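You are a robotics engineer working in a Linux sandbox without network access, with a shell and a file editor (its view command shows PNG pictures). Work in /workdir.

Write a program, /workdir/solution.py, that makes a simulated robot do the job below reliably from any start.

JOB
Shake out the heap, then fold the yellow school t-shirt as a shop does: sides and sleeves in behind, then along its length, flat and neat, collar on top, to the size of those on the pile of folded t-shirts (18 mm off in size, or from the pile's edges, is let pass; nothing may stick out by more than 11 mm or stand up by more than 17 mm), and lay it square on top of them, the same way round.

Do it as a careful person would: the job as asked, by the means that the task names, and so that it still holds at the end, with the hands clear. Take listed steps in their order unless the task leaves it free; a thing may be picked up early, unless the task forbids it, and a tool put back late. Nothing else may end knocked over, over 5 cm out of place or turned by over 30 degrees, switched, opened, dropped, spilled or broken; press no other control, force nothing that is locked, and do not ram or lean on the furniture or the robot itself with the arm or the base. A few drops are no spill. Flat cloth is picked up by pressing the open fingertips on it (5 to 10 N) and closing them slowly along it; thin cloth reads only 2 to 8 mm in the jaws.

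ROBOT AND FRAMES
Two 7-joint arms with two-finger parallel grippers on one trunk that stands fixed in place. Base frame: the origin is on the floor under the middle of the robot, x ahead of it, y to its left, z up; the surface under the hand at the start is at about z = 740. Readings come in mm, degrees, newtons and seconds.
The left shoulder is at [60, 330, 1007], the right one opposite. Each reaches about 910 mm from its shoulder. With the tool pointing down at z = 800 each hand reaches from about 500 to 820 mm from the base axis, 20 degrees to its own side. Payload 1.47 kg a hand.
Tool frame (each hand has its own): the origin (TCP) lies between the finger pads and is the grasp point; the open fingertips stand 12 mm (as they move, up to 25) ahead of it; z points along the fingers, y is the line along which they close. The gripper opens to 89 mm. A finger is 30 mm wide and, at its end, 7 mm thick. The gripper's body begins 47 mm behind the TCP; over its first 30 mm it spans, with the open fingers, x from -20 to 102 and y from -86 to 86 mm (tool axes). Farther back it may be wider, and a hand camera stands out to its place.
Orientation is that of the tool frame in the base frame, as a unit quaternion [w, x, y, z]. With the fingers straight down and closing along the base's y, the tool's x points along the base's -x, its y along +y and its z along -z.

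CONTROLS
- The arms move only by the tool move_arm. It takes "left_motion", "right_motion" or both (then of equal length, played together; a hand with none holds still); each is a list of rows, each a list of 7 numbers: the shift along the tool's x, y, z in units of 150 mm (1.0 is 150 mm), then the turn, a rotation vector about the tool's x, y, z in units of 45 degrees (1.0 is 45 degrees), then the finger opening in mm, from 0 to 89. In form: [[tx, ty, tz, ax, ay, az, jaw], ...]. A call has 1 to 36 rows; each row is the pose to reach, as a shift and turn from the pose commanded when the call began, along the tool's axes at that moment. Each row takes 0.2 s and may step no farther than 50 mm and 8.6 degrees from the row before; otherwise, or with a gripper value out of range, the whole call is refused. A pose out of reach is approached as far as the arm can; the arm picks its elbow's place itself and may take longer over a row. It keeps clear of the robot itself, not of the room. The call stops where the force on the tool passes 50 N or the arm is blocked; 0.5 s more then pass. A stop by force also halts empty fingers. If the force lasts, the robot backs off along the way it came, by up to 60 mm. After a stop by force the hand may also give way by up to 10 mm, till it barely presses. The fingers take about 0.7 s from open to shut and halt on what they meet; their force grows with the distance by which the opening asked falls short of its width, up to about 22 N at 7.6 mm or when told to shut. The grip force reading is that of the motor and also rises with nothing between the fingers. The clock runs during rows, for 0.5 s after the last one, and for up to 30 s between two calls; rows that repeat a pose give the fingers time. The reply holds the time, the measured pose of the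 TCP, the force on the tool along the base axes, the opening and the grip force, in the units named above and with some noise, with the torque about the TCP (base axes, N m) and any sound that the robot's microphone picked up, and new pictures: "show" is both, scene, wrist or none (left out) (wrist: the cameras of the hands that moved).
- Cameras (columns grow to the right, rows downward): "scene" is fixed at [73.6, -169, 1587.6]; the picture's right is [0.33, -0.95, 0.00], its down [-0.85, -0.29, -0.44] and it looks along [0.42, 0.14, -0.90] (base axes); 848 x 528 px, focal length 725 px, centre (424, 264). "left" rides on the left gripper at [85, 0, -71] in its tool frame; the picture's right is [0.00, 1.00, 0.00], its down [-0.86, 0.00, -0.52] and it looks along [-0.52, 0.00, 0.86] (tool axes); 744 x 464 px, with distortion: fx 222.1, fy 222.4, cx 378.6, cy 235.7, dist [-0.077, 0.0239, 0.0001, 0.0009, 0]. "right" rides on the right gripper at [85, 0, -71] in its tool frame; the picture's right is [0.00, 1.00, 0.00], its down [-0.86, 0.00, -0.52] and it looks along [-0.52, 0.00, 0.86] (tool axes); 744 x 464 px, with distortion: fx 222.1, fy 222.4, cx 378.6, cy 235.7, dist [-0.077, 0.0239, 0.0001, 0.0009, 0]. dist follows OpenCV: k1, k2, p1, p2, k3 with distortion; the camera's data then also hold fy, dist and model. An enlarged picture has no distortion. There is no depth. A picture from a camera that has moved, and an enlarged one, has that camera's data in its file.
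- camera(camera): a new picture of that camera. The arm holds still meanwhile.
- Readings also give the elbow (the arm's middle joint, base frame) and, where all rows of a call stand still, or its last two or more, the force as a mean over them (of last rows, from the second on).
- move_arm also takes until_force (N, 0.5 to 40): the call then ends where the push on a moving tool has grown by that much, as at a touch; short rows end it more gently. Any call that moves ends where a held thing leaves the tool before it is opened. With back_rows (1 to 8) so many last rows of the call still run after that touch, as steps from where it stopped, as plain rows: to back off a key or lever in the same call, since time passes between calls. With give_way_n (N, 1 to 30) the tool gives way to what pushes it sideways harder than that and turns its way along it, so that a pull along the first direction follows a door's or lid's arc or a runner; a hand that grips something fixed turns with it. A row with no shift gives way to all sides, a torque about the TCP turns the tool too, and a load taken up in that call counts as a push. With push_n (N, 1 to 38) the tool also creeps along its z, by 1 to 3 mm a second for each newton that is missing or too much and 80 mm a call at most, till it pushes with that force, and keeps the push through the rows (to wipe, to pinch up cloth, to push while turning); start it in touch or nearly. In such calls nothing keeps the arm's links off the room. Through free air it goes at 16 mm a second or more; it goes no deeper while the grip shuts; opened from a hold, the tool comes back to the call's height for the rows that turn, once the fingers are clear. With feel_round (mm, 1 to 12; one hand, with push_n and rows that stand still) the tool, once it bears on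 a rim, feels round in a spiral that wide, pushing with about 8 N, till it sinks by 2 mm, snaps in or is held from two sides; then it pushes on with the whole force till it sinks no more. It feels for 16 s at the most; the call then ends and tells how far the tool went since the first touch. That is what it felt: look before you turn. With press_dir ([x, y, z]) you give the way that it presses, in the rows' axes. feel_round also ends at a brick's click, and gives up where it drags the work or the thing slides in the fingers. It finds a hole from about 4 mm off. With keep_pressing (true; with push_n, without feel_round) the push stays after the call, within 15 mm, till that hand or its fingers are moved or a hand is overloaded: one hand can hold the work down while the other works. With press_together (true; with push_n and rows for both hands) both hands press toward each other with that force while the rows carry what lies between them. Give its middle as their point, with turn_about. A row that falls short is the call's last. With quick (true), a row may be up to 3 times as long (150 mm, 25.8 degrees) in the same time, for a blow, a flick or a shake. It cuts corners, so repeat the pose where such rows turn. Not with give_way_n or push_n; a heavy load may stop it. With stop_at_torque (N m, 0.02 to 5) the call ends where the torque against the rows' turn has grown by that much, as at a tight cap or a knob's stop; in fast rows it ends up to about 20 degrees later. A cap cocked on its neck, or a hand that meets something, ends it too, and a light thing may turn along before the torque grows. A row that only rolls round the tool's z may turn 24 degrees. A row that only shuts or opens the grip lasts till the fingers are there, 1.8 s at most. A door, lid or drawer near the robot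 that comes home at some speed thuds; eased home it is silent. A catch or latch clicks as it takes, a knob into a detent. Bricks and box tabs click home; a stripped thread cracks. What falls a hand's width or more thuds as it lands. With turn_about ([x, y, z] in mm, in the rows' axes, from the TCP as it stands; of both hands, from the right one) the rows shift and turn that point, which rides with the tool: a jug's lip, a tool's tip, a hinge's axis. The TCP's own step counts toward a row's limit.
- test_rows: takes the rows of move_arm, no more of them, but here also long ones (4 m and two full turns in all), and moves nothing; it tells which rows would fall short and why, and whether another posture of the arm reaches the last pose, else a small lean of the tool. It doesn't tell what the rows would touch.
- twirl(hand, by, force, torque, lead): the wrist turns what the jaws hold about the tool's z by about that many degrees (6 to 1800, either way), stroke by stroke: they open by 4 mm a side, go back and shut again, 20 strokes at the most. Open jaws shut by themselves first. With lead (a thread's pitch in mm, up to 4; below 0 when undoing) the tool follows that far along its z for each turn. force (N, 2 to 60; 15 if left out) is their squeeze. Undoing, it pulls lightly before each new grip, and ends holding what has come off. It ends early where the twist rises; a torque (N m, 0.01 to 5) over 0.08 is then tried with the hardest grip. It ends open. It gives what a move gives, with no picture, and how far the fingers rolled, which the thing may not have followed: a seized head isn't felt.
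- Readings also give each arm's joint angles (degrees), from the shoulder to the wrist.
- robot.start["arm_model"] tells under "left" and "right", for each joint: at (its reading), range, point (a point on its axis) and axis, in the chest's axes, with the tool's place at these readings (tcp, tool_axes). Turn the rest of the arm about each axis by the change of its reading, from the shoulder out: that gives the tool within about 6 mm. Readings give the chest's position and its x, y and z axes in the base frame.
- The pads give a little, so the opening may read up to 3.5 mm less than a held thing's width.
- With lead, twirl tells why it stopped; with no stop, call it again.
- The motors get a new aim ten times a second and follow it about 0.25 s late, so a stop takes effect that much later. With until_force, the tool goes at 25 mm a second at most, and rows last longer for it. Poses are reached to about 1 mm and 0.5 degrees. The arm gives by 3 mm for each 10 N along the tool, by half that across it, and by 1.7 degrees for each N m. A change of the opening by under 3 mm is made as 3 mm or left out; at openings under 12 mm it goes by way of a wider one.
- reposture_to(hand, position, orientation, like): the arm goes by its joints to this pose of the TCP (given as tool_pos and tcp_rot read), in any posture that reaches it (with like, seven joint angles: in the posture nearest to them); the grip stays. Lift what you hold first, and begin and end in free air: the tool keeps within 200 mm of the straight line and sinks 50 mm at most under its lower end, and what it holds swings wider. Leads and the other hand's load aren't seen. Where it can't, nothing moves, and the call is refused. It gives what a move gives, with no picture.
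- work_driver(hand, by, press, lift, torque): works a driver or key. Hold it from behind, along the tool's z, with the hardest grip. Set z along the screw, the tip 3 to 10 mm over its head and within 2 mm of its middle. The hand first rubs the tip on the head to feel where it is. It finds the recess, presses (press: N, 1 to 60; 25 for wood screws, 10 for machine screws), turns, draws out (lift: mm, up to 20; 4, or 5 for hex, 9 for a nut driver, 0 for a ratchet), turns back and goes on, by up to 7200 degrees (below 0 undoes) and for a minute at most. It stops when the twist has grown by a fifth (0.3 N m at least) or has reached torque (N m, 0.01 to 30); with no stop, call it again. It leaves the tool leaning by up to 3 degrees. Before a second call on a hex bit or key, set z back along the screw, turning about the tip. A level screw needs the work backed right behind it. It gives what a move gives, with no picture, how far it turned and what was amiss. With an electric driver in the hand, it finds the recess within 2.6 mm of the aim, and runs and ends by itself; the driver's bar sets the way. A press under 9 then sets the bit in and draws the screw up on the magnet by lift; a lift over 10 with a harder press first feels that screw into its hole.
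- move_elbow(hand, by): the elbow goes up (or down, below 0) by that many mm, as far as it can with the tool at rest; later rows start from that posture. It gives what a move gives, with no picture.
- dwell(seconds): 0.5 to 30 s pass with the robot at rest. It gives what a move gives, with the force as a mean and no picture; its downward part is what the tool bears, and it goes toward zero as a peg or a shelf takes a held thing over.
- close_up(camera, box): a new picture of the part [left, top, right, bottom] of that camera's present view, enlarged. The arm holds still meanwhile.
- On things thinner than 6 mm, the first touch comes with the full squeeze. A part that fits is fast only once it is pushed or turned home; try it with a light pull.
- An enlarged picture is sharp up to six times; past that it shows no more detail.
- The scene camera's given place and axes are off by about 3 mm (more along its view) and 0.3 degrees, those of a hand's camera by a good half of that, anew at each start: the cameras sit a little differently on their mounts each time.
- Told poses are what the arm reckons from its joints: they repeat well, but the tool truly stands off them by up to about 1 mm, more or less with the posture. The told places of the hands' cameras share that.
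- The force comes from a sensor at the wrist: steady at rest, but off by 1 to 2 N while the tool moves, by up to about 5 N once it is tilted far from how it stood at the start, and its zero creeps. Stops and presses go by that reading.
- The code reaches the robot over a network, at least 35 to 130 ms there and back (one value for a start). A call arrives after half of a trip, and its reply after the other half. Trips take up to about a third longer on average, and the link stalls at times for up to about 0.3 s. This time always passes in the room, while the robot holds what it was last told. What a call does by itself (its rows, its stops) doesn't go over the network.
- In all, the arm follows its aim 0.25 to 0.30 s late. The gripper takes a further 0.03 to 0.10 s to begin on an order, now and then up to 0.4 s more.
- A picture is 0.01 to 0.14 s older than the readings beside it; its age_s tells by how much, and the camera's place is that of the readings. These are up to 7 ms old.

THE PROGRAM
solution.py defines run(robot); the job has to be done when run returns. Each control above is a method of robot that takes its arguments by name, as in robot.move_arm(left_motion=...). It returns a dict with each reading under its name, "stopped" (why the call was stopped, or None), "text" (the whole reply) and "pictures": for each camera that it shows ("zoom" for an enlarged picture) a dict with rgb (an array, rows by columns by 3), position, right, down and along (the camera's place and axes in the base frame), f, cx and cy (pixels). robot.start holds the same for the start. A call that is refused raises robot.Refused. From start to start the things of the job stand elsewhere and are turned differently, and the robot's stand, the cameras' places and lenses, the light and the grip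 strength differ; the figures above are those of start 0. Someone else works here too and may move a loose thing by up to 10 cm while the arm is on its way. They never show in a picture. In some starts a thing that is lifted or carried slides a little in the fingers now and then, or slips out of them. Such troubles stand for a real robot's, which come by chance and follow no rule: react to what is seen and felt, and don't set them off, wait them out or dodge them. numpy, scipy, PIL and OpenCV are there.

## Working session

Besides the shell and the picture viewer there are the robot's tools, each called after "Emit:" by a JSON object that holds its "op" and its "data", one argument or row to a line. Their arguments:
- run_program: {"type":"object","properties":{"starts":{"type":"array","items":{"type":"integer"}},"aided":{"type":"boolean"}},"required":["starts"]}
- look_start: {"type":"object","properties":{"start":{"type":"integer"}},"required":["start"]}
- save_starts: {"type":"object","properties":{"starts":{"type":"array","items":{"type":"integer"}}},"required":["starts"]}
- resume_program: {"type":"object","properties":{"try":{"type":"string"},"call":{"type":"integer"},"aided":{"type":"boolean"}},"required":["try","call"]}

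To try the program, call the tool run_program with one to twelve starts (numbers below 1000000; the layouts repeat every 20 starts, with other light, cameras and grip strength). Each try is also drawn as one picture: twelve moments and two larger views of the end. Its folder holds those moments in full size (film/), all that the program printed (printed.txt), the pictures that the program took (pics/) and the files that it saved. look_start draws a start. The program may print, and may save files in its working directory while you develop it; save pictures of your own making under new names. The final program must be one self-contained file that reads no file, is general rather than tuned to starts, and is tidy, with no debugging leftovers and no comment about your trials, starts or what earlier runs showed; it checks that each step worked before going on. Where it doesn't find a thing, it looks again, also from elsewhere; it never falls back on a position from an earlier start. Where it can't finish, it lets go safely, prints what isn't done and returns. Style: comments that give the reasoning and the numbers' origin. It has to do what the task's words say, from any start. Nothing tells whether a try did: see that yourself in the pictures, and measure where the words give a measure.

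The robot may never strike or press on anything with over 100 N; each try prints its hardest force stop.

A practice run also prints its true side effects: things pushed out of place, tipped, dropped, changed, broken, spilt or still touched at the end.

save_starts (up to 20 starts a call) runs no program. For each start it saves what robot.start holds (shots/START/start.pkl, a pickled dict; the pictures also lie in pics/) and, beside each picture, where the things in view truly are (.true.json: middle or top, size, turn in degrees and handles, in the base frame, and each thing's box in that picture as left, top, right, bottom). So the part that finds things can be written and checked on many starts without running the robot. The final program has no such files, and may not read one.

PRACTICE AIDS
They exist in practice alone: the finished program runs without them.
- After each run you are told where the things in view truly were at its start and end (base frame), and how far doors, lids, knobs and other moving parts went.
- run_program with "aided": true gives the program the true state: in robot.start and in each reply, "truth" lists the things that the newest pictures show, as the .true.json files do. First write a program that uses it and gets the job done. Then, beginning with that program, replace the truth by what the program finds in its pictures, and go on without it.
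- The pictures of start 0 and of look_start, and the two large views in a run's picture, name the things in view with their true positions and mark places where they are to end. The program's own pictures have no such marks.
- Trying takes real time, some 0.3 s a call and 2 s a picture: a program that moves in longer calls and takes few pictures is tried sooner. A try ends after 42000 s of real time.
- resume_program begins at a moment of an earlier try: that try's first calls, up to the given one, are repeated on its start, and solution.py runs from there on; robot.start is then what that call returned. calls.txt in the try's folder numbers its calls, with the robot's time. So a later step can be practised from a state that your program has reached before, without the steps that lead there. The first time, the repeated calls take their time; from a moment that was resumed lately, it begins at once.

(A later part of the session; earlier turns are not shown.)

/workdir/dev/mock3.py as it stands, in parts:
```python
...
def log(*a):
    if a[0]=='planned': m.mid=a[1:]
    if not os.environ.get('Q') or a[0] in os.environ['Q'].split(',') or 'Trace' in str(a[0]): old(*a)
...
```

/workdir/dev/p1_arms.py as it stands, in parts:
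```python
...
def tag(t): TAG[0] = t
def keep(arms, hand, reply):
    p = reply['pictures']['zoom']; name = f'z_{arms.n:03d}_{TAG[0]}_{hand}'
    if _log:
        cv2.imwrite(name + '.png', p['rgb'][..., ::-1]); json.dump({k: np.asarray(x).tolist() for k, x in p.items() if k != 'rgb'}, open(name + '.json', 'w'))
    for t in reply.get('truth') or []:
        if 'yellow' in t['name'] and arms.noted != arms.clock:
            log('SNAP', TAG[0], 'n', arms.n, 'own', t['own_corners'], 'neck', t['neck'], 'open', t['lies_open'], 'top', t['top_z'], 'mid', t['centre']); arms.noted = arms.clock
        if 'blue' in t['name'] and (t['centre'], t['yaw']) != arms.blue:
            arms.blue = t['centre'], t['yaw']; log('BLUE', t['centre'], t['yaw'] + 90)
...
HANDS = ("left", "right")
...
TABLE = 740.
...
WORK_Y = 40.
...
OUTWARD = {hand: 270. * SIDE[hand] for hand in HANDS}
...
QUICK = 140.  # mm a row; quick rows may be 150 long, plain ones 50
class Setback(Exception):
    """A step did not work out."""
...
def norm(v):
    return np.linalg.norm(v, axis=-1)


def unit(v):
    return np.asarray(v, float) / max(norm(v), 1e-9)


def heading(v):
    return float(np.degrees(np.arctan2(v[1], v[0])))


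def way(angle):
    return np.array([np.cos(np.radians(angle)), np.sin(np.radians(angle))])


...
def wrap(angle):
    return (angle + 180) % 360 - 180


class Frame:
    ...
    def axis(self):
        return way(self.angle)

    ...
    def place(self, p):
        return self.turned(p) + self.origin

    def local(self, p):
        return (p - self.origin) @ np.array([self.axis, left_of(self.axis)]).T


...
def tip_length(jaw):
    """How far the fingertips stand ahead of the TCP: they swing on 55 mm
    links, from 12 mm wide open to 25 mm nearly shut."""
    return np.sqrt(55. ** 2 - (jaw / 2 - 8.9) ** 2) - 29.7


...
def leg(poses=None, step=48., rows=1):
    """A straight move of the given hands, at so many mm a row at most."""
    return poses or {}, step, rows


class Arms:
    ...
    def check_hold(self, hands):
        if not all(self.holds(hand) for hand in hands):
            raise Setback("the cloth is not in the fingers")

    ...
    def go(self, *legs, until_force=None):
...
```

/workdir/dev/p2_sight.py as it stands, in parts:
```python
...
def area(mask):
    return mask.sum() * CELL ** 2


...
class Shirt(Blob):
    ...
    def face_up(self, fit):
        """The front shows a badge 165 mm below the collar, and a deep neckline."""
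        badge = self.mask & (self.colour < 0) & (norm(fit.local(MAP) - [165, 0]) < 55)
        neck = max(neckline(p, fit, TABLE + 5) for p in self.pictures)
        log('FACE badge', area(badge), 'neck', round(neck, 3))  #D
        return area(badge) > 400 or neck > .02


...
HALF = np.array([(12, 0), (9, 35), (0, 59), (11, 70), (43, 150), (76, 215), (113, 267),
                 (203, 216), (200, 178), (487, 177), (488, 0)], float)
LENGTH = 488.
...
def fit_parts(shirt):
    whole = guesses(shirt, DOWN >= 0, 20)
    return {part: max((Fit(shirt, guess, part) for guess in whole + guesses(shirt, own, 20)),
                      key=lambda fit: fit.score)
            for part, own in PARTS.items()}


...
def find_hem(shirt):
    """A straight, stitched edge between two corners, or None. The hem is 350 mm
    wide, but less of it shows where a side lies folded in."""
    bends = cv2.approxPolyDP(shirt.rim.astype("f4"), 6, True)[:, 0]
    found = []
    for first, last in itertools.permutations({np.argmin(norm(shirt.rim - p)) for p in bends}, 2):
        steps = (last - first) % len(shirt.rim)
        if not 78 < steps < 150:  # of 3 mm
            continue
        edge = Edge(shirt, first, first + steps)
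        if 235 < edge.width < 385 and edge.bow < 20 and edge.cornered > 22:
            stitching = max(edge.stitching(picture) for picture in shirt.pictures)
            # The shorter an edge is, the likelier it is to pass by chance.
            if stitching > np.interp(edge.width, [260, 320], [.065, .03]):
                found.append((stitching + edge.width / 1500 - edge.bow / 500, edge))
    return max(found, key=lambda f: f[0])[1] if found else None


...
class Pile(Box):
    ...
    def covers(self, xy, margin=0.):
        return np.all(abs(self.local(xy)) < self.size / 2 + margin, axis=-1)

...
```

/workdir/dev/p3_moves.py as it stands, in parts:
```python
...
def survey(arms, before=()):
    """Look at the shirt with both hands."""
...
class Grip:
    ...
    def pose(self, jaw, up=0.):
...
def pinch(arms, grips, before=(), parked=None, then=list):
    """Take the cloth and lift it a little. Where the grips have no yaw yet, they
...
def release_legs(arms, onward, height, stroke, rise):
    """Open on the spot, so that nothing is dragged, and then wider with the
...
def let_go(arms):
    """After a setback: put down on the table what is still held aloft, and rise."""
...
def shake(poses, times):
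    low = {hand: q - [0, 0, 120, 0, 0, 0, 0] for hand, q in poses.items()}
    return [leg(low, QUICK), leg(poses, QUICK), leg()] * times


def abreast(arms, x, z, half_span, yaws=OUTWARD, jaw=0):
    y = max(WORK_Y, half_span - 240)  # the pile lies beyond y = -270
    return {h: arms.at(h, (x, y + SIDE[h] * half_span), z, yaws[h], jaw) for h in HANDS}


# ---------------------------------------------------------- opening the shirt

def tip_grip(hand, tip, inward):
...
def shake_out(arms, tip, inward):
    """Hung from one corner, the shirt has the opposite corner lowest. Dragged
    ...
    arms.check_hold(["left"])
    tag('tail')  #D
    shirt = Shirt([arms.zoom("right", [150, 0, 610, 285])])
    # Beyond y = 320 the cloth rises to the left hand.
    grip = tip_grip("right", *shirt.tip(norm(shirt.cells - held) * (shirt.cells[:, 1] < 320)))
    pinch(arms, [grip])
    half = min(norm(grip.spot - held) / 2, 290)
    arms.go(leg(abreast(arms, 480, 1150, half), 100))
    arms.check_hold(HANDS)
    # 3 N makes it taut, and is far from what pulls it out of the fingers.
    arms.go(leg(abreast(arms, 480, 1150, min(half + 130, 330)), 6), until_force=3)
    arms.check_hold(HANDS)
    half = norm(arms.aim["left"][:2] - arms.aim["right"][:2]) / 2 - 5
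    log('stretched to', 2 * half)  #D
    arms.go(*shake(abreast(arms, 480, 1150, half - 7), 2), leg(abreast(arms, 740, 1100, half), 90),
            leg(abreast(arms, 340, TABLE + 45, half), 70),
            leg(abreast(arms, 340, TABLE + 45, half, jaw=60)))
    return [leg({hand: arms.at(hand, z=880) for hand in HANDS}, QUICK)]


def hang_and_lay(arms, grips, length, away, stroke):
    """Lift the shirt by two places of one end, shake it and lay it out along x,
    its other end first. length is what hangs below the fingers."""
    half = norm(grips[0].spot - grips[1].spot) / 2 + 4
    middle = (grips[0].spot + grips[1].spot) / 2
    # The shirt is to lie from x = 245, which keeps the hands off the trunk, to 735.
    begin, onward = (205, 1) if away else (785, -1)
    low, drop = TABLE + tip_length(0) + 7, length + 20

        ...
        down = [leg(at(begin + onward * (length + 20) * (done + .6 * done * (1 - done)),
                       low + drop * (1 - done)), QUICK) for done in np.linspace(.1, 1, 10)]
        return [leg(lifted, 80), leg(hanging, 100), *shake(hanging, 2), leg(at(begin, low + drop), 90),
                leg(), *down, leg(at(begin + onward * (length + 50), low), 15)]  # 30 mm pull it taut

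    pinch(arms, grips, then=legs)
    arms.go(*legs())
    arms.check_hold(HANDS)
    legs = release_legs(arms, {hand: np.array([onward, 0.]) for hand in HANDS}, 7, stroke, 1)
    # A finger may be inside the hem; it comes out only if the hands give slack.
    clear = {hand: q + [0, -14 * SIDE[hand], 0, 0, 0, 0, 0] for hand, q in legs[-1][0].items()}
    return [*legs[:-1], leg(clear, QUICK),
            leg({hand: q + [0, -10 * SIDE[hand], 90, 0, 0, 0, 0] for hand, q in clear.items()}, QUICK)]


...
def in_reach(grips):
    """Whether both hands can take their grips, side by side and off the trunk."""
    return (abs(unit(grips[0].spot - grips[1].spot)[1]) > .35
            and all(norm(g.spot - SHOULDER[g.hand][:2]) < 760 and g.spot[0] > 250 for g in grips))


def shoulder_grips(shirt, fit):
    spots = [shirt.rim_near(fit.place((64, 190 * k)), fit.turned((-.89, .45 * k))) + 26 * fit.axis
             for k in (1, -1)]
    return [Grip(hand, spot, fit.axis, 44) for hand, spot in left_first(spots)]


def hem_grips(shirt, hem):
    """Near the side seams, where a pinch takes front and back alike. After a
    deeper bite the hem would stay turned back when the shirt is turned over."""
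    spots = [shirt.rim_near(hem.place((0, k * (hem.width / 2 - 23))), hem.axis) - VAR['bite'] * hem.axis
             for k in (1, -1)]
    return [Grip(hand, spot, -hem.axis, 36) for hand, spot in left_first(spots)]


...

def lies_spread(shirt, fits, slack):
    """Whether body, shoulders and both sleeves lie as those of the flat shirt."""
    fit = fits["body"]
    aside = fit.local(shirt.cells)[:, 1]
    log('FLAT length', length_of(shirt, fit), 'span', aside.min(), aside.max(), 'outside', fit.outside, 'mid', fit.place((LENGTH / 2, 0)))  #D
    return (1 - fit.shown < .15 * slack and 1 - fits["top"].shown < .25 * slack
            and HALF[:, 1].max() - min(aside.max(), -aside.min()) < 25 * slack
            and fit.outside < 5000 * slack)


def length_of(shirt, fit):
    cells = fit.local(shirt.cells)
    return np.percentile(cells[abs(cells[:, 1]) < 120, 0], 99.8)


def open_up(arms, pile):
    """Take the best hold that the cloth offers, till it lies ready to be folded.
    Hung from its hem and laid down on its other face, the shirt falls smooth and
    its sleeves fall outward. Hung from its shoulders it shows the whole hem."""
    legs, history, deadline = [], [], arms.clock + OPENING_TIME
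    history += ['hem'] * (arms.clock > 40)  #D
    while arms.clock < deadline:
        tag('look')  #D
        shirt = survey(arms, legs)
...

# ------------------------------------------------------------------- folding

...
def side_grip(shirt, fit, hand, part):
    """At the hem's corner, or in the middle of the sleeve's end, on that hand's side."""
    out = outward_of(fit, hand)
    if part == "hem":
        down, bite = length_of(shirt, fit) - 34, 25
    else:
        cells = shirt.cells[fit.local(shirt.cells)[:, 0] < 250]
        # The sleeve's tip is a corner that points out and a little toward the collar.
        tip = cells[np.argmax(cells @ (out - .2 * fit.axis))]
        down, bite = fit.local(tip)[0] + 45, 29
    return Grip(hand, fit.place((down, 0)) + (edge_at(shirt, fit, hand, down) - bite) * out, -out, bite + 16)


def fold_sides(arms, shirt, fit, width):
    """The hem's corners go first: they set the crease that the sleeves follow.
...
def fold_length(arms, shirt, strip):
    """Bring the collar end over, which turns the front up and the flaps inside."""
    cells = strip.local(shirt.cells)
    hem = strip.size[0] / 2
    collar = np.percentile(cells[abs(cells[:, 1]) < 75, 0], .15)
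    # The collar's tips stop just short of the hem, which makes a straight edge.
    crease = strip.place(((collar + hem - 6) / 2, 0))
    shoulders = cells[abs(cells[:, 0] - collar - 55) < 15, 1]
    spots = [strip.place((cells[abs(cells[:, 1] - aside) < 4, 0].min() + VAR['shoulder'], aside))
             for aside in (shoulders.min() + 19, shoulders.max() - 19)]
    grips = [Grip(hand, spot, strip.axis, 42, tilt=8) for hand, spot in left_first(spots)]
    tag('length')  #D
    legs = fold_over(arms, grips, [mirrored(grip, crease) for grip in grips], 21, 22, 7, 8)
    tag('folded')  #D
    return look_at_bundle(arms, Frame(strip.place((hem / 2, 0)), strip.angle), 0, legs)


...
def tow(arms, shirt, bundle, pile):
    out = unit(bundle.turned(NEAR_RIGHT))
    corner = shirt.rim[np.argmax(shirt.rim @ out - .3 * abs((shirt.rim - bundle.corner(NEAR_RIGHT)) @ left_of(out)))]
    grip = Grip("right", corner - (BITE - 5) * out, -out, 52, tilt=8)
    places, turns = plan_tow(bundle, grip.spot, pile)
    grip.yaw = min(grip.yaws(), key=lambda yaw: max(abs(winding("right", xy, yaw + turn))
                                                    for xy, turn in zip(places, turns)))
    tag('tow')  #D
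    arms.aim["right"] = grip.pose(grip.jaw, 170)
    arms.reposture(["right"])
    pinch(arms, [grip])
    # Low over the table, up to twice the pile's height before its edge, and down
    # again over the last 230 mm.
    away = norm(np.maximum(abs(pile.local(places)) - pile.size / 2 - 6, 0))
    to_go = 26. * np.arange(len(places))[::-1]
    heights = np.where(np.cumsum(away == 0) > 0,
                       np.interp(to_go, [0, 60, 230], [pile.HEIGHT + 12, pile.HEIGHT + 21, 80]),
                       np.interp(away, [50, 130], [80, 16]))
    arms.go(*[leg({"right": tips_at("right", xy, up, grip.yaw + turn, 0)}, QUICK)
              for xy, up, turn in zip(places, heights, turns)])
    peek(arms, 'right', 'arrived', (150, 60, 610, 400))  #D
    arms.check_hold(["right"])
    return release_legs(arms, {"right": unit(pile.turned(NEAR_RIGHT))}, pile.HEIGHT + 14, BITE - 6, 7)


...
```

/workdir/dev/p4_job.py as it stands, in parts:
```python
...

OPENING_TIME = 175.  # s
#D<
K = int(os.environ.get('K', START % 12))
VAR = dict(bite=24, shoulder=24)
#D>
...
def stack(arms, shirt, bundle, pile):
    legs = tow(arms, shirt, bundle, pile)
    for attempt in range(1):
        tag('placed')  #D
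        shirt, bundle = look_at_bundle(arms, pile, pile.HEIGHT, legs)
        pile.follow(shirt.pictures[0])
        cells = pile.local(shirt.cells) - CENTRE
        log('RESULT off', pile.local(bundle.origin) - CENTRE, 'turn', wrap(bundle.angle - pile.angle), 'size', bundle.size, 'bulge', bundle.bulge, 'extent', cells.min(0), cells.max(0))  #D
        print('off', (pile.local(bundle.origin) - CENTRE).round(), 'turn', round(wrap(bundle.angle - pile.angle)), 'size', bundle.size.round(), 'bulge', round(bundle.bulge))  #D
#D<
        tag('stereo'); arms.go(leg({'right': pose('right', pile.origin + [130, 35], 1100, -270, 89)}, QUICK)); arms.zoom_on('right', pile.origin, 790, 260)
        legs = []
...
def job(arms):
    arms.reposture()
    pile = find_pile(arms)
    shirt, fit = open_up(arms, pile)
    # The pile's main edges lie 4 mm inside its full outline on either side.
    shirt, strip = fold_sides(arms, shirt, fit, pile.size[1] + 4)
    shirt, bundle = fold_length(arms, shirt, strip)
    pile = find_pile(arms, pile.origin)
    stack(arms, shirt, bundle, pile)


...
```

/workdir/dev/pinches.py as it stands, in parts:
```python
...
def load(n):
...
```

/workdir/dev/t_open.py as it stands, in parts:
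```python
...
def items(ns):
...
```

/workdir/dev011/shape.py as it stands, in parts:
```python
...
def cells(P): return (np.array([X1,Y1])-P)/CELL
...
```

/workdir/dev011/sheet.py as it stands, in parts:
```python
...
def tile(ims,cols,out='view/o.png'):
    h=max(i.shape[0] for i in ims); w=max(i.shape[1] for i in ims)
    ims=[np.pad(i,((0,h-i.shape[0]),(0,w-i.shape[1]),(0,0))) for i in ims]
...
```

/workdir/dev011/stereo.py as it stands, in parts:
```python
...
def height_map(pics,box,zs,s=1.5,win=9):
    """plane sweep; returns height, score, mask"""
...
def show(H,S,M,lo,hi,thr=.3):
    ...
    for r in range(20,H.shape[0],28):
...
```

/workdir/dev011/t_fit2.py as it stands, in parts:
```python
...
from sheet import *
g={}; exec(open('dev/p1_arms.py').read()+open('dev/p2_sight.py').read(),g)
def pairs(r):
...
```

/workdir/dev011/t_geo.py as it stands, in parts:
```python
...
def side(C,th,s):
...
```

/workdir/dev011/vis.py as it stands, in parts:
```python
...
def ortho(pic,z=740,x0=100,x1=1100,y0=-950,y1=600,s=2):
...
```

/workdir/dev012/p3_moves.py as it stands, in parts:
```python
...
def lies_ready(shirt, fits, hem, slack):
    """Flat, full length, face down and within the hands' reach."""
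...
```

View /workdir/view/o.png

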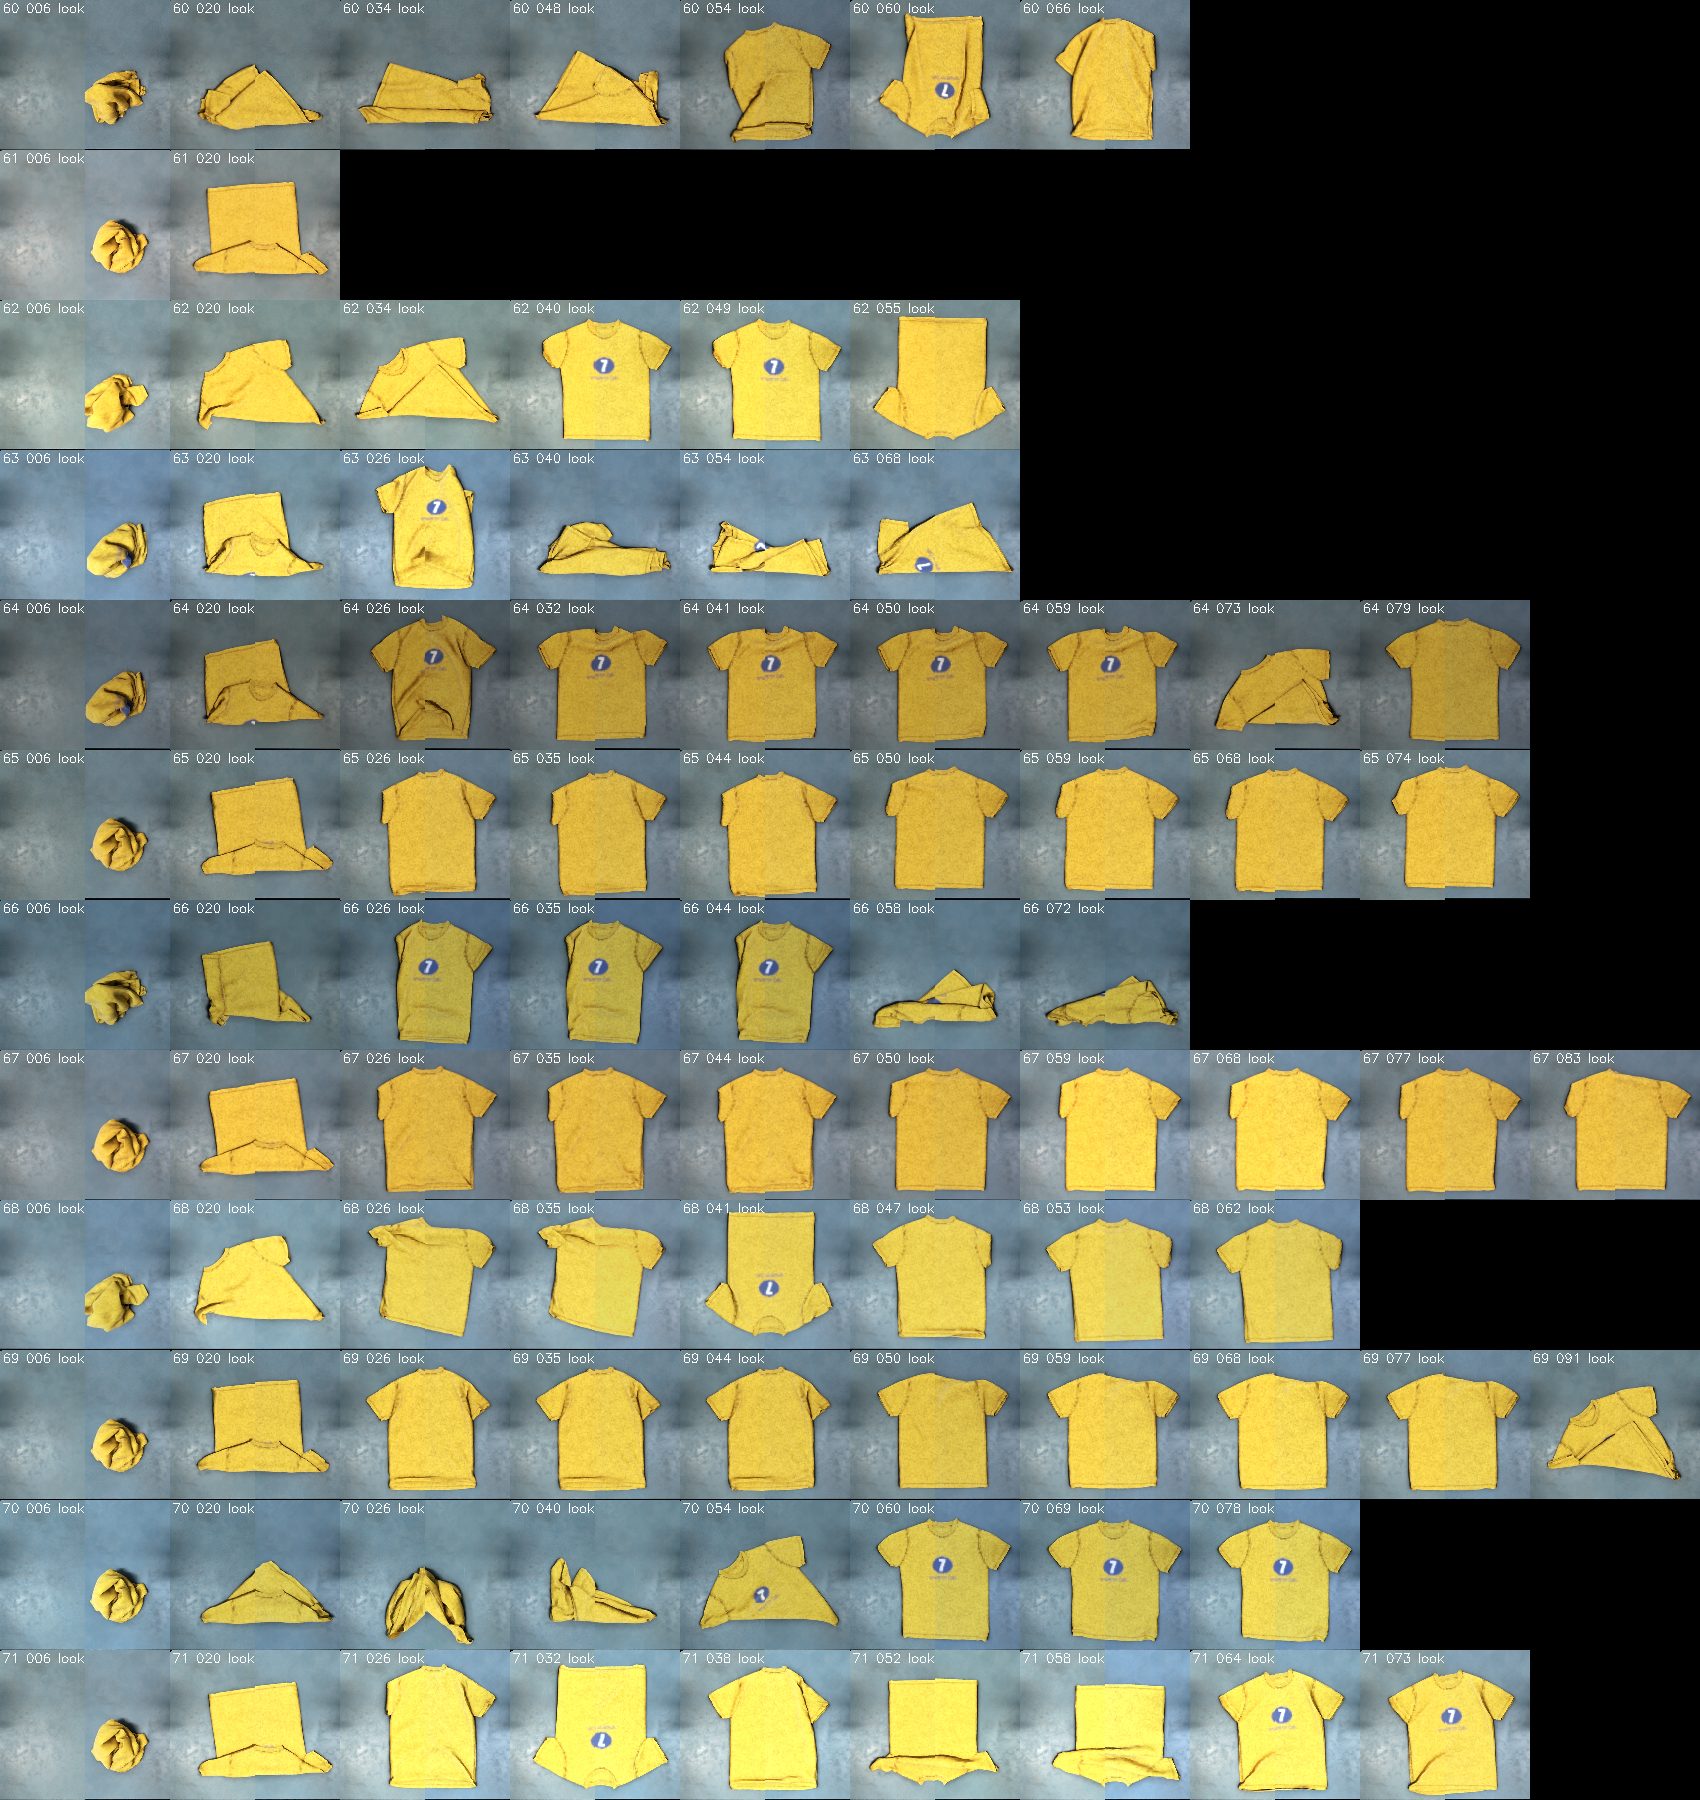

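```bash
cd /workdir; for s in 62 65 67 69; do echo $s; grep -h "^SNAP look" runs/014_start$s/log.txt | sed 's/own.*open/open/' | cut -c1-90; done; grep -h "^SNAP" runs/016_start62/log.txt | cut -c1-330; python - <<'E'
import json,glob
f=glob.glob('/workdir/shots/3/**/*.true.json',recursive=True)[0]
d=json.load(open(f)); print({k:v for k,v in d.items() if k!='things'})
for t in d['things']: print(t)
E
```

```text
62
SNAP look n 6 open 0.2 top 859.0 mid [400.0, -58.0, 777.0]
SNAP look n 20 open 0.6 top 779.0 mid [426.0, 77.0, 746.0]
SNAP look n 34 open 0.6 top 763.0 mid [439.0, 61.0, 745.0]
SNAP look n 40 open 1.0 top 762.0 mid [498.0, 32.0, 743.0]
SNAP look n 49 open 1.0 top 761.0 mid [495.0, 32.0, 743.0]
SNAP look n 55 open 1.0 top 757.0 mid [479.0, 48.0, 743.0]
65
SNAP look n 6 open 0.2 top 859.0 mid [420.0, -82.0, 777.0]
SNAP look n 20 open 0.7 top 764.0 mid [436.0, 44.0, 745.0]
SNAP look n 26 open 0.9 top 761.0 mid [484.0, 41.0, 744.0]
SNAP look n 35 open 0.9 top 759.0 mid [480.0, 41.0, 744.0]
SNAP look n 44 open 0.9 top 761.0 mid [474.0, 41.0, 744.0]
SNAP look n 50 open 1.0 top 760.0 mid [502.0, 48.0, 743.0]
SNAP look n 59 open 1.0 top 760.0 mid [498.0, 48.0, 743.0]
SNAP look n 68 open 1.0 top 760.0 mid [492.0, 48.0, 743.0]
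SNAP look n 74 open 1.0 top 760.0 mid [508.0, 46.0, 743.0]
67
SNAP look n 6 open 0.2 top 859.0 mid [420.0, -82.0, 777.0]
SNAP look n 20 open 0.7 top 769.0 mid [436.0, 48.0, 745.0]
SNAP look n 26 open 1.0 top 759.0 mid [498.0, 56.0, 744.0]
SNAP look n 35 open 1.0 top 759.0 mid [495.0, 55.0, 744.0]
SNAP look n 44 open 0.9 top 760.0 mid [493.0, 55.0, 744.0]
SNAP look n 50 open 1.0 top 757.0 mid [500.0, 45.0, 744.0]
SNAP look n 59 open 1.0 top 757.0 mid [497.0, 45.0, 743.0]
SNAP look n 68 open 1.0 top 757.0 mid [496.0, 45.0, 744.0]
SNAP look n 77 open 1.0 top 757.0 mid [494.0, 45.0, 743.0]
SNAP look n 83 open 1.0 top 766.0 mid [501.0, 45.0, 744.0]
69
SNAP look n 6 open 0.2 top 859.0 mid [420.0, -82.0, 777.0]
SNAP look n 20 open 0.7 top 768.0 mid [439.0, 52.0, 745.0]
SNAP look n 26 open 0.9 top 765.0 mid [496.0, 47.0, 744.0]
SNAP look n 35 open 0.9 top 765.0 mid [495.0, 48.0, 744.0]
SNAP look n 44 open 0.9 top 765.0 mid [495.0, 48.0, 744.0]
SNAP look n 50 open 0.9 top 767.0 mid [503.0, 39.0, 744.0]
SNAP look n 59 open 0.9 top 766.0 mid [500.0, 38.0, 744.0]
SNAP look n 68 open 1.0 top 766.0 mid [496.0, 39.0, 744.0]
SNAP look n 77 open 1.0 top 766.0 mid [495.0, 39.0, 744.0]
SNAP look n 91 open 0.6 top 771.0 mid [433.0, 57.0, 745.0]
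SNAP pile n 4 own [[735.0, 215.0, 742.0], [728.0, -129.0, 753.0], [356.0, -203.0, 741.0], [361.0, 313.0, 746.0]] neck [257.0, 51.0, 742.0] open 1.0 top 757.0 mid [479.0, 48.0, 743.0]
SNAP look n 6 own [[735.0, 215.0, 742.0], [728.0, -129.0, 753.0], [356.0, -203.0, 741.0], [361.0, 313.0, 746.0]] neck [257.0, 51.0, 742.0] open 1.0 top 757.0 mid [479.0, 48.0, 743.0]
SNAP hemfold n 11 own [[727.0, 97.0, 757.0], [729.0, -128.0, 753.0], [356.0, -203.0, 741.0], [399.0, 300.0, 747.0]] neck [259.0, 54.0, 742.0] open 0.9 top 766.0 mid [483.0, 41.0, 745.0]
SNAP hemfold n 15 own [[727.0, 96.0, 757.0], [729.0, -5.0, 767.0], [387.0, -200.0, 745.0], [399.0, 300.0, 747.0]] neck [260.0, 52.0, 742.0] open 0.8 top 769.0 mid [486.0, 48.0, 745.0]
SNAP hems n 17 own [[727.0, 96.0, 756.0], [728.0, 12.0, 758.0], [387.0, -200.0, 745.0], [399.0, 300.0, 747.0]] neck [260.0, 52.0, 742.0] open 0.8 top 766.0 mid [486.0, 48.0, 745.0]
SNAP sleevefold n 22 own [[726.0, 93.0, 756.0], [728.0, 12.0, 758.0], [387.0, -200.0, 745.0], [383.0, 64.0, 756.0]] neck [260.0, 51.0, 742.0] open 0.6 top 777.0 mid [482.0, 24.0, 747.0]
SNAP sleevefold n 26 own [[727.0, 92.0, 755.0], [725.0, 13.0, 762.0], [400.0, 13.0, 760.0], [357.0, 0.0, 752.0]] neck [260.0, 51.0, 742.0] open 0.5 top 777.0 mid [480.0, 44.0, 747.0]
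SNAP sleeves n 28 own [[727.0, 92.0, 755.0], [725.0, 13.0, 762.0], [401.0, 32.0, 770.0], [357.0, -1.0, 751.0]] neck [260.0, 51.0, 742.0] open 0.5 top 776.0 mid [480.0, 44.0, 747.0]
SNAP length n 33 own [[726.0, 92.0, 757.0], [724.0, 12.0, 763.0], [618.0, -53.0, 755.0], [605.0, 9.0, 745.0]] neck [689.0, 46.0, 778.0] open 0.3 top 786.0 mid [608.0, 39.0, 754.0]
SNAP folded n 36 own [[724.0, 94.0, 755.0], [725.0, 18.0, 757.0], [617.0, -52.0, 755.0], [604.0, 9.0, 745.0]] neck [723.0, 44.0, 759.0] open 0.3 top 782.0 mid [606.0, 40.0, 753.0]
SNAP pile n 38 own [[724.0, 94.0, 755.0], [725.0, 18.0, 757.0], [617.0, -52.0, 755.0], [604.0, 9.0, 745.0]] neck [723.0, 44.0, 759.0] open 0.3 top 782.0 mid [606.0, 40.0, 753.0]
SNAP arrived n 43 own [[529.0, -404.0, 789.0], [502.0, -478.0, 794.0], [388.0, -543.0, 794.0], [390.0, -474.0, 786.0]] neck [504.0, -458.0, 790.0] open 0.3 top 817.0 mid [392.0, -444.0, 793.0]
SNAP placed n 45 own [[530.0, -404.0, 789.0], [502.0, -478.0, 794.0], [389.0, -542.0, 794.0], [391.0, -473.0, 786.0]] neck [504.0, -458.0, 790.0] open 0.3 top 817.0 mid [392.0, -443.0, 793.0]
SNAP stereo n 47 own [[530.0, -404.0, 789.0], [502.0, -478.0, 794.0], [389.0, -542.0, 794.0], [391.0, -473.0, 786.0]] neck [504.0, -458.0, 790.0] open 0.3 top 817.0 mid [392.0, -443.0, 793.0]
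{'time_s': 0.0}
{'name': 'yellow school t-shirt', 'centre': [401.0, -80.0, 775.0], 'corners': [[429.0, 20.0, 746.0], [304.0, -14.0, 750.0], [363.0, -165.0, 750.0], [510.0, -148.0, 744.0]], 'top_z': 868.0, 'own_corners': [[482.0, -85.0, 742.0], [406.0, -103.0, 741.0], [384.0, 18.0, 741.0], [462.0, -153.0, 743.0]], 'lies_open': 0.17, 'neck': [310.0, -27.0, 741.0], 'box': [411, 196, 576, 350]}
{'name': 'folded blue t-shirt', 'centre': [472.0, -432.0, 771.0], 'size': [215.0, 244.0, 21.0], 'yaw': -87.0, 'tilt': 0, 'foot_top_z': [761.0, 781.0], 'box': [694, 165, 848, 330]}
```

```bash
cd /workdir; cat dev/stereo.py; ls runs/016_start62 | grep -v json | tr '\n' ' '; cat dev/sheet.py
```

```text
import sys; sys.path.insert(0,'/workdir/dev')
from sheet import *
def height_map(pics,box,zs,s=1.5,win=9):
    """plane sweep; returns height, score, mask"""
    C=[];M=[]
    for z in zs:
        ims=[ortho(p,z,*box,s=s).astype('f4') for p in pics]
        yel=[((np.minimum(i[...,0],i[...,1])-i[...,2])/(np.maximum(i[...,0],i[...,1])+12)>.3) for i in ims]
        g=[np.log(i[...,:2].mean(2)+10) for i in ims]
        g=[cv2.GaussianBlur(x,(0,0),1.2)-cv2.GaussianBlur(x,(0,0),5) for x in g]
        B=lambda x:cv2.GaussianBlur(x,(0,0),win/s)
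        c=0;n=0
        for i in range(len(g)):
            for j in range(i):
                a=g[i]/np.sqrt(cv2.GaussianBlur(g[i]**2,(0,0),4)+1e-5); b=g[j]/np.sqrt(cv2.GaussianBlur(g[j]**2,(0,0),4)+1e-5)
                c=c+B(a*b)/np.sqrt(B(a*a)*B(b*b)+1e-9); n+=1
        C.append(c/n); M.append(np.all(yel,0))
    C=cv2.GaussianBlur(np.array(C).reshape(len(zs),-1),(1,5),1).reshape(len(zs),*C[0].shape); k=C.argmax(0)
    return np.array(zs)[k],C.max(0),np.take_along_axis(np.array(M),k[None],0)[0]
def show(H,S,M,lo,hi,thr=.3):
    im=cv2.applyColorMap(np.clip((H-lo)/(hi-lo)*255,0,255).astype('u1'),cv2.COLORMAP_JET)[...,::-1].copy(); im[(S<thr)]//=4
    for r in range(20,H.shape[0],28):
        for c in range(10,H.shape[1],28):
            if S[r,c]>thr and M[r,c]: cv2.putText(im,'%d'%(H[r,c]-lo),(c-8,r+4),0,.35,(0,0,0))
    return im
calls.txt film film.png log.txt pics printed.txt solution.py z_004_pile_right.png z_006_look_left.png z_007_look_right.png z_011_hemfold_left.png z_015_hemfold_right.png z_017_hems_left.png z_018_hems_right.png z_022_sleevefold_left.png z_026_sleevefold_right.png z_028_sleeves_left.png z_029_sleeves_right.png z_033_length_left.png z_034_length_right.png z_036_folded_right.png z_038_pile_right.png z_043_arrived_right.png z_045_placed_right.png z_047_stereo_right.png import sys,glob; sys.path.insert(0,'/workdir/dev')
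from vis import *
def sheet(files,out='view/o.png',w=400,cols=4,orth=False,box=(180,920,-420,500)):
    ims=[]
    for f in files:
        p=load(f)
        im=ortho(p,742,*box,s=(box[3]-box[2])/w) if orth else cv2.resize(p['rgb'],(w,int(w*.623)),interpolation=cv2.INTER_AREA)
        im=np.ascontiguousarray(im); t=f.split('/'); cv2.putText(im,t[1][-7:]+' '+t[-1][:-4],(2,12),0,.42,(255,80,255),1); ims.append(im)
    ims=[i[:ims[0].shape[0],:ims[0].shape[1]] for i in ims]
    while len(ims)%cols: ims.append(ims[0]*0)
    save(out,np.vstack([np.hstack(ims[i:i+cols]) for i in range(0,len(ims),cols)]))
import re,os
def snaps(run):
    out={}
    for l in open(run+'/log.txt'):
        m=re.match(r'SNAP (.*) n (\d+) own (.*) neck (.*) open (.*) top',l)
        if m: out[m[1]]=dict(n=int(m[2]),own=eval(m[3]),neck=eval(m[4]),open=m[5])
    return out
def fused(files,w=380,box=(180,860,-300,440),pts=None,label=''):
    s=(box[3]-box[2])/w; ims=[ortho(load(f),744,*box,s=s) for f in files]
    sc=[cv2.blur((np.minimum(i[...,0],i[...,1]).astype('f4')-i[...,2]>40).astype('f4'),(1,1))+.1*(i.max(2)>60) for i in ims]
    tot=[(x>.5).sum() for x in sc]; im=ims[int(np.argmax(tot))].copy()
    for k,p in enumerate(pts or []):
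        c=(int((box[3]-p[1])/s),int((box[1]-p[0])/s)); cv2.circle(im,c,2,(255,0,0),-1); cv2.putText(im,'0123n'[k],(c[0]+3,c[1]),0,.45,(255,0,0),1)
    cv2.putText(im,label,(2,12),0,.45,(255,255,255),1); return im
def tile(ims,cols,out='view/o.png'):
    h=max(i.shape[0] for i in ims); w=max(i.shape[1] for i in ims)
    ims=[np.pad(i,((0,h-i.shape[0]),(0,w-i.shape[1]),(0,0))) for i in ims]
    while len(ims)%cols: ims.append(ims[0]*0)
    save(out,np.vstack([np.hstack(ims[i:i+cols]) for i in range(0,len(ims),cols)]))
def runs(n): return sorted(glob.glob(f'runs/{n:03d}_start*'),key=lambda r:int(re.search(r'start(\d+)',r)[1]))
```

```bash
cd /workdir; python - <<'E'
import sys; sys.path.insert(0,'dev')
from stereo import *
r='runs/016_start62/'
pics=[load(r+'z_045_placed_right.png'),load(r+'z_047_stereo_right.png')]
box=(240,560,-600,-280)
H,S,M=height_map(pics,box,np.arange(775,826,1.),s=.7,win=7)
a=show(H,S,M,781,821)
b=ortho(pics[0],797,*box,s=.7)
c=ortho(pics[1],797,*box,s=.7)
tile([a,b,c],3)
E
```

```text
(no output)
```

View /workdir/view/o.png

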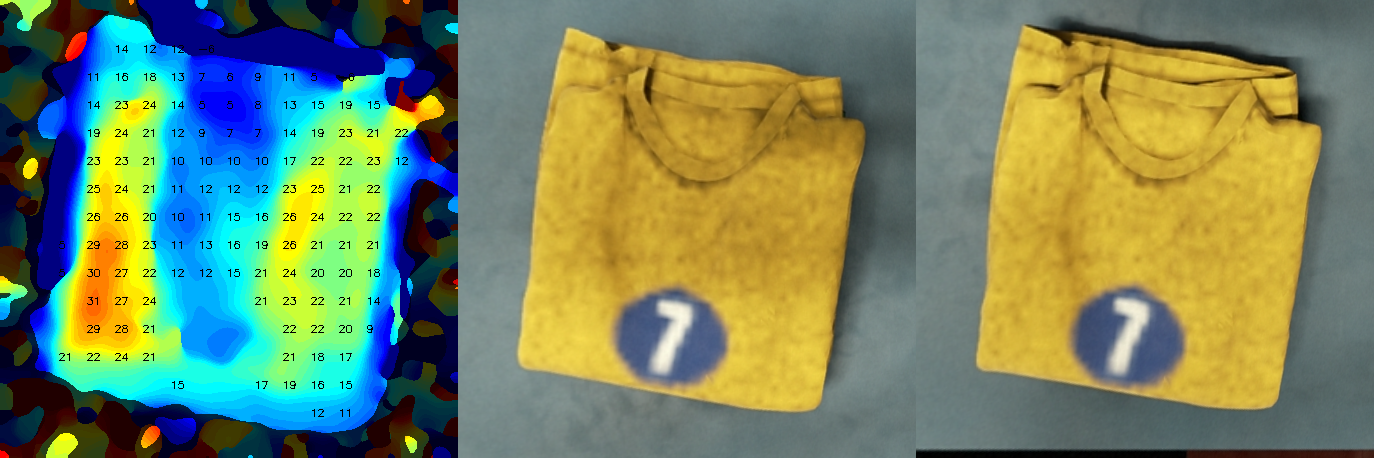

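```bash
cd /workdir; python - <<'E'
import re
p='dev/p3_moves.py'; s=open(p).read()
def sub(a,b,cnt=1):
    global s
    assert s.count(a)>=1,a
    s=s.replace(a,b,cnt)

sub('''# ---------------------------------------------------------- opening the shirt
''','''def pull_taut(arms, x, z, half_span, yaws=OUTWARD):
    """Part the hands, to half_span at most, till they pull with 3 N. That is far
    from what draws the cloth out of the fingers. Returns the half span reached."""
    arms.check_hold(HANDS)
    arms.go(leg(abreast(arms, x, z, half_span, yaws), 6), until_force=3)
    arms.check_hold(HANDS)
    log('stretched to', norm(arms.aim["left"][:2] - arms.aim["right"][:2]), 'of', 2 * half_span)  #D
    return norm(arms.aim["left"][:2] - arms.aim["right"][:2]) / 2


# ---------------------------------------------------------- opening the shirt
''')
sub('''    arms.check_hold(HANDS)
    # 3 N makes it taut, and is far from what pulls it out of the fingers.
    arms.go(leg(abreast(arms, 480, 1150, min(half + 130, 330)), 6), until_force=3)
    arms.check_hold(HANDS)
    half = norm(arms.aim["left"][:2] - arms.aim["right"][:2]) / 2 - 5
    log('stretched to', 2 * half)  #D
''','''    half = pull_taut(arms, 480, 1150, min(half + 130, 330)) - 5
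''')
a=s.index('def hang_and_lay'); b=s.index('    arms.check_hold(HANDS)\n    legs = release_legs(arms, {hand: np.array([onward')
s=s[:a]+'''def hang_and_lay(arms, grips, length, away, full_span=0.):
    """Lift the shirt by two places of one end, shake it and lay it out along x,
    its other end first. length is what hangs below the fingers, and full_span
    how far apart the two places are when nothing is gathered between them."""
    half = norm(grips[0].spot - grips[1].spot) / 2 + 4
    middle = (grips[0].spot + grips[1].spot) / 2
    # The shirt is to lie from x = 245, which keeps the hands off the trunk, to 735.
    begin, onward = (205, 1) if away else (785, -1)
    low, drop, high = TABLE + tip_length(0) + 7, length + 20, TABLE + length + 70
    hang = 470
#D<
    if not away and full_span and VAR['lay'] == 1: hang = 520
    if not away and full_span and VAR['lay'] == 2: drop, begin = length - 2, 795
#D>

    def yaws():
        """The pinches are turned so that the line between them lies along y."""
        turn = wrap(90 - heading(grips[0].spot - grips[1].spot))
        return {grip.hand: grip.yaw + turn for grip in grips}

    def at(x, z):
        return abreast(arms, x, z, half, yaws())

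    def lifting():
        return [leg({g.hand: pose(g.hand, g.spot + .3 * ([hang, WORK_Y] - middle), 930, g.yaw, 0)
                     for g in grips}, 80), leg(at(hang, high), 100)]

    def laying():
        # The hands come down in a slight bow. Straight down the slope would crumple
        # the tail; a fuller bow would make it slide on and leave a pleat.
        down = [leg(at(begin + onward * (length + 20) * (done + .6 * done * (1 - done)),
                       low + drop * (1 - done)), QUICK) for done in np.linspace(.1, 1, 10)]
        return [*shake(at(hang, high), 2), leg(at(begin, low + drop), 90), leg(), *down,
                leg(at(begin + onward * (length + 50), low), 15)]  # 30 mm pull it taut

    pinch(arms, grips, then=lambda: lifting() + laying())
    legs = lifting()
    if half < full_span / 2 - 6:
        arms.go(*legs)
        legs, half = [], pull_taut(arms, hang, high, full_span / 2, yaws()) - 2
    arms.go(*legs, *laying())
'''+s[b:]
sub("for hand in HANDS}, 7, stroke, 1)","for hand in HANDS}, 7, 22, 1)")
sub("- VAR['bite'] * hem.axis","- 24 * hem.axis")
a=s.index('def lies_spread'); b=s.index('def length_of')
s=s[:a]+'''def lies_ready(shirt, fits, slack):
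    """Whether the shirt lies flat on its face, along x in the middle of the work
    area. A sleeve's end may be turned under, as it ends up inside anyway."""
    fit = fits["body"]
    aside = fit.local(shirt.cells)[:, 1]
    if 1 - fit.shown > .15 * slack or 1 - fits["top"].shown > .25 * slack:
        return False
    log('FLAT length', length_of(shirt, fit), 'span', aside.min(), aside.max(), 'outside', fit.outside, 'mid', fit.place((LENGTH / 2, 0)))  #D
    return (min(aside.max(), -aside.min()) > 195 and fit.outside < 5000 * slack
            and abs(length_of(shirt, fit) - LENGTH + 2) < 14 * slack and abs(fit.axis[0]) > .97
            and norm(fit.place((LENGTH / 2, 0)) - [490, WORK_Y]) < 45 and not shirt.face_up(fit))


'''+s[b:]
a=s.index('def open_up'); b=s.index('# ------------------------------------------------------------------- folding')
s=s[:a]+'''def open_up(arms, pile, deadline):
    """Take the best hold that the cloth offers, till it lies ready to be folded.
    Hung from its hem and laid down on its other face, the shirt falls smooth and
    its sleeves fall outward. Hung from its shoulders it shows the whole hem."""
    legs, history = [], []
    while True:
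        tag('look')  #D
        shirt = survey(arms, legs)
        fits, hem = fit_parts(shirt), find_hem(shirt)
        log('FIT', {k: (round(float(f.shown), 2), round(wrap(f.angle))) for k, f in fits.items()}, hem and (round(hem.width), round(hem.bow), round(hem.angle)), history)  #D
        # A shirt that has been laid out often is as flat as it will get.
        if lies_ready(shirt, fits, slack=np.clip((history.count("hem") - 1) / 2, 1, 2)):
            return shirt, fits["body"]
        if arms.clock > deadline:
            raise Setback("the shirt would not lie flat")
        top = fits["top"]
        by_top = top.shown > .75 and history[-1:] != ["top"] and in_reach(shoulder_grips(shirt, top))
        by_hem = hem and history[-5:] != ["hem"] * 5 and in_reach(hem_grips(shirt, hem))
        # A pinch on a side that lies folded in would keep it so.
        whole_hem = hem and (hem.width > 318 or fits["body"].shown > .8)
        try:
            if by_hem and (whole_hem or not by_top and history[-1:] == ["shake"]):
                history.append("hem")
                tag('hem')  #D
                legs = hang_and_lay(arms, hem_grips(shirt, hem), LENGTH - 22, hem.axis[0] < 0, 314)
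            elif by_top:
                history.append("top")
                tag('shoulders')  #D
                legs = hang_and_lay(arms, shoulder_grips(shirt, top), LENGTH - 90, top.axis[0] < 0)
            else:
                history.append("shake")
                legs = shake_out(arms, *loose_tip(shirt, pile, hem, top, history.count("shake")))
        except Setback as why:
            print("Opening the shirt:", why)
            log('SETBACK', why)  #D
            let_go(arms)
            legs = []


def loose_tip(shirt, pile, hem, top, attempt):
    """A corner to hang the shirt from. What sticks out of a heap is mostly a
    sleeve. A tangle that has been laid down by two corners loosens from a third,
    on its far side. Of a hem, the end is taken that is not folded in."""
    offsets = shirt.cells - shirt.centre
    if hem:
        end = min(hem.line[[0, -1]], key=lambda end: norm(abs(top.local(end)) - HALF[-2]))
        scores = -norm(shirt.cells - end - 40 * unit(unit(end - hem.origin) + hem.axis))
    elif attempt == 1:
        scores = norm(offsets)
    else:
        scores = offsets @ way((0, -25, 25)[(attempt - 2) % 3])
    free = ~pile.covers(shirt.cells, 45) & (shirt.cells[:, 0] > 245)
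    return shirt.tip(np.where(free, scores, -1e6))


'''+s[b:]
sub('''        cells = shirt.cells[fit.local(shirt.cells)[:, 0] < 250]
        # The sleeve's tip is a corner that points out and a little toward the collar.
        tip = cells[np.argmax(cells @ (out - .2 * fit.axis))]
        down, bite = fit.local(tip)[0] + 45, 29
''','''        cells = shirt.cells[fit.local(shirt.cells)[:, 0] < 260]
        reach = (cells - fit.origin) @ out
        # The sleeve is what lies beyond the body, whose half width is 177. The middle
        # of its end is 18 mm nearer to the hem than the middle of its area.
        sleeve = cells[reach > min(185, reach.max() - 20)]
        down, bite = fit.local(sleeve.mean(0))[0] + 18, 29
''')
sub('''    # The collar's tips stop just short of the hem, which makes a straight edge.
    crease = strip.place(((collar + hem - 6) / 2, 0))''','''    # The collar's tips go just past the hem; towing draws them back level with it.
    crease = strip.place(((collar + hem + VAR['overlap']) / 2, 0))''')
sub("min() + VAR['shoulder'], aside))","min() + 24, aside))")
sub('''-out, 52, tilt=8)''','''-out, 52, tilt=VAR['tilt'])''')
open(p,'w').write(s)

p='dev/p2_sight.py'; s=open(p).read()
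sub('235 < edge.width < 385','235 < edge.width < 365')
open(p,'w').write(s)

p='dev/p1_arms.py'; s=open(p).read()
sub("'mid', t['centre']); arms.noted","'mid', t['centre'], 'corners', t['corners']); arms.noted")
open(p,'w').write(s)

p='dev/p4_job.py'; s=open(p).read()
sub("VAR = dict(bite=24, shoulder=24)","VAR = dict(lay=K % 3, overlap=(2, 10)[K // 3 % 2], tilt=(8, 13)[K % 2])")
sub("OPENING_TIME = 175.","OPENING_TIME = 160.")
sub("open_up(arms, pile)","open_up(arms, pile, OPENING_TIME)")
sub('''    # The pile's main edges lie 4 mm inside its full outline on either side.
    shirt, strip = fold_sides(arms, shirt, fit, pile.size[1] + 4)''','''    shirt, strip = fold_sides(arms, shirt, fit, pile.size[1])''')
sub("for attempt in range(1):","for attempt in range(2):")
sub('''        tag('stereo');''','''        if attempt: break
        tag('stereo');''')
open(p,'w').write(s)
E
python dev/build.py; for c in 0 1; do K=$c CASE=$c ST=3 Q=TOW,SETBACK,FIT,GOAL,stretched python dev/mock3.py | tail -14; done
```

```text
1276 lines
FIT {'top': (0.0, 16), 'body': (0.0, 40)} None []
FIT {'top': (1.0, 138), 'body': (0.41, 138)} None ['shake']
FIT {'top': (0.0, -4), 'body': (0.58, -5)} (353, 2, -5) ['shake', 'top']
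FIT {'top': (1.0, 2), 'body': (1.0, 2)} None ['shake', 'top', 'hem']
GOAL [453.0, 152.0] [453.0, 53.1]
GOAL [453.0, -152.9] [453.0, -52.2]
GOAL [179.0, 213.5] [150.9, -15.3]
GOAL [178.8, -212.9] [151.6, 16.8]
TOW 60 620 620 steer 40 stretch 0 strike 0 over 0 run 630
off [15.  7.] turn 3 size [239. 213.] bulge 1
off [15.  7.] turn 3 size [239. 213.] bulge 1
clock 114
FIT {'top': (0.0, 16), 'body': (0.0, 40)} None []
FIT {'top': (1.0, 138), 'body': (0.41, 138)} None ['shake']
FIT {'top': (0.0, 176), 'body': (0.58, 176)} (352, 3, 176) ['shake', 'top']
   !!! reach left [763. 172. 932.] 662
   !!! reach right [761. -93. 932.] 663
FIT {'top': (1.0, -177), 'body': (1.0, -177)} None ['shake', 'top', 'hem']
GOAL [455.0, -152.5] [455.0, -52.6]
GOAL [455.0, 154.1] [455.0, 51.0]
GOAL [179.9, -213.4] [151.9, 18.8]
GOAL [179.2, 213.3] [151.9, -17.6]
TOW 240 800 800 steer 35 stretch 2 strike 0 over 0 run 1020
off [15.  7.] turn 3 size [239. 213.] bulge 1
off [15.  7.] turn 3 size [239. 213.] bulge 1
clock 117
```

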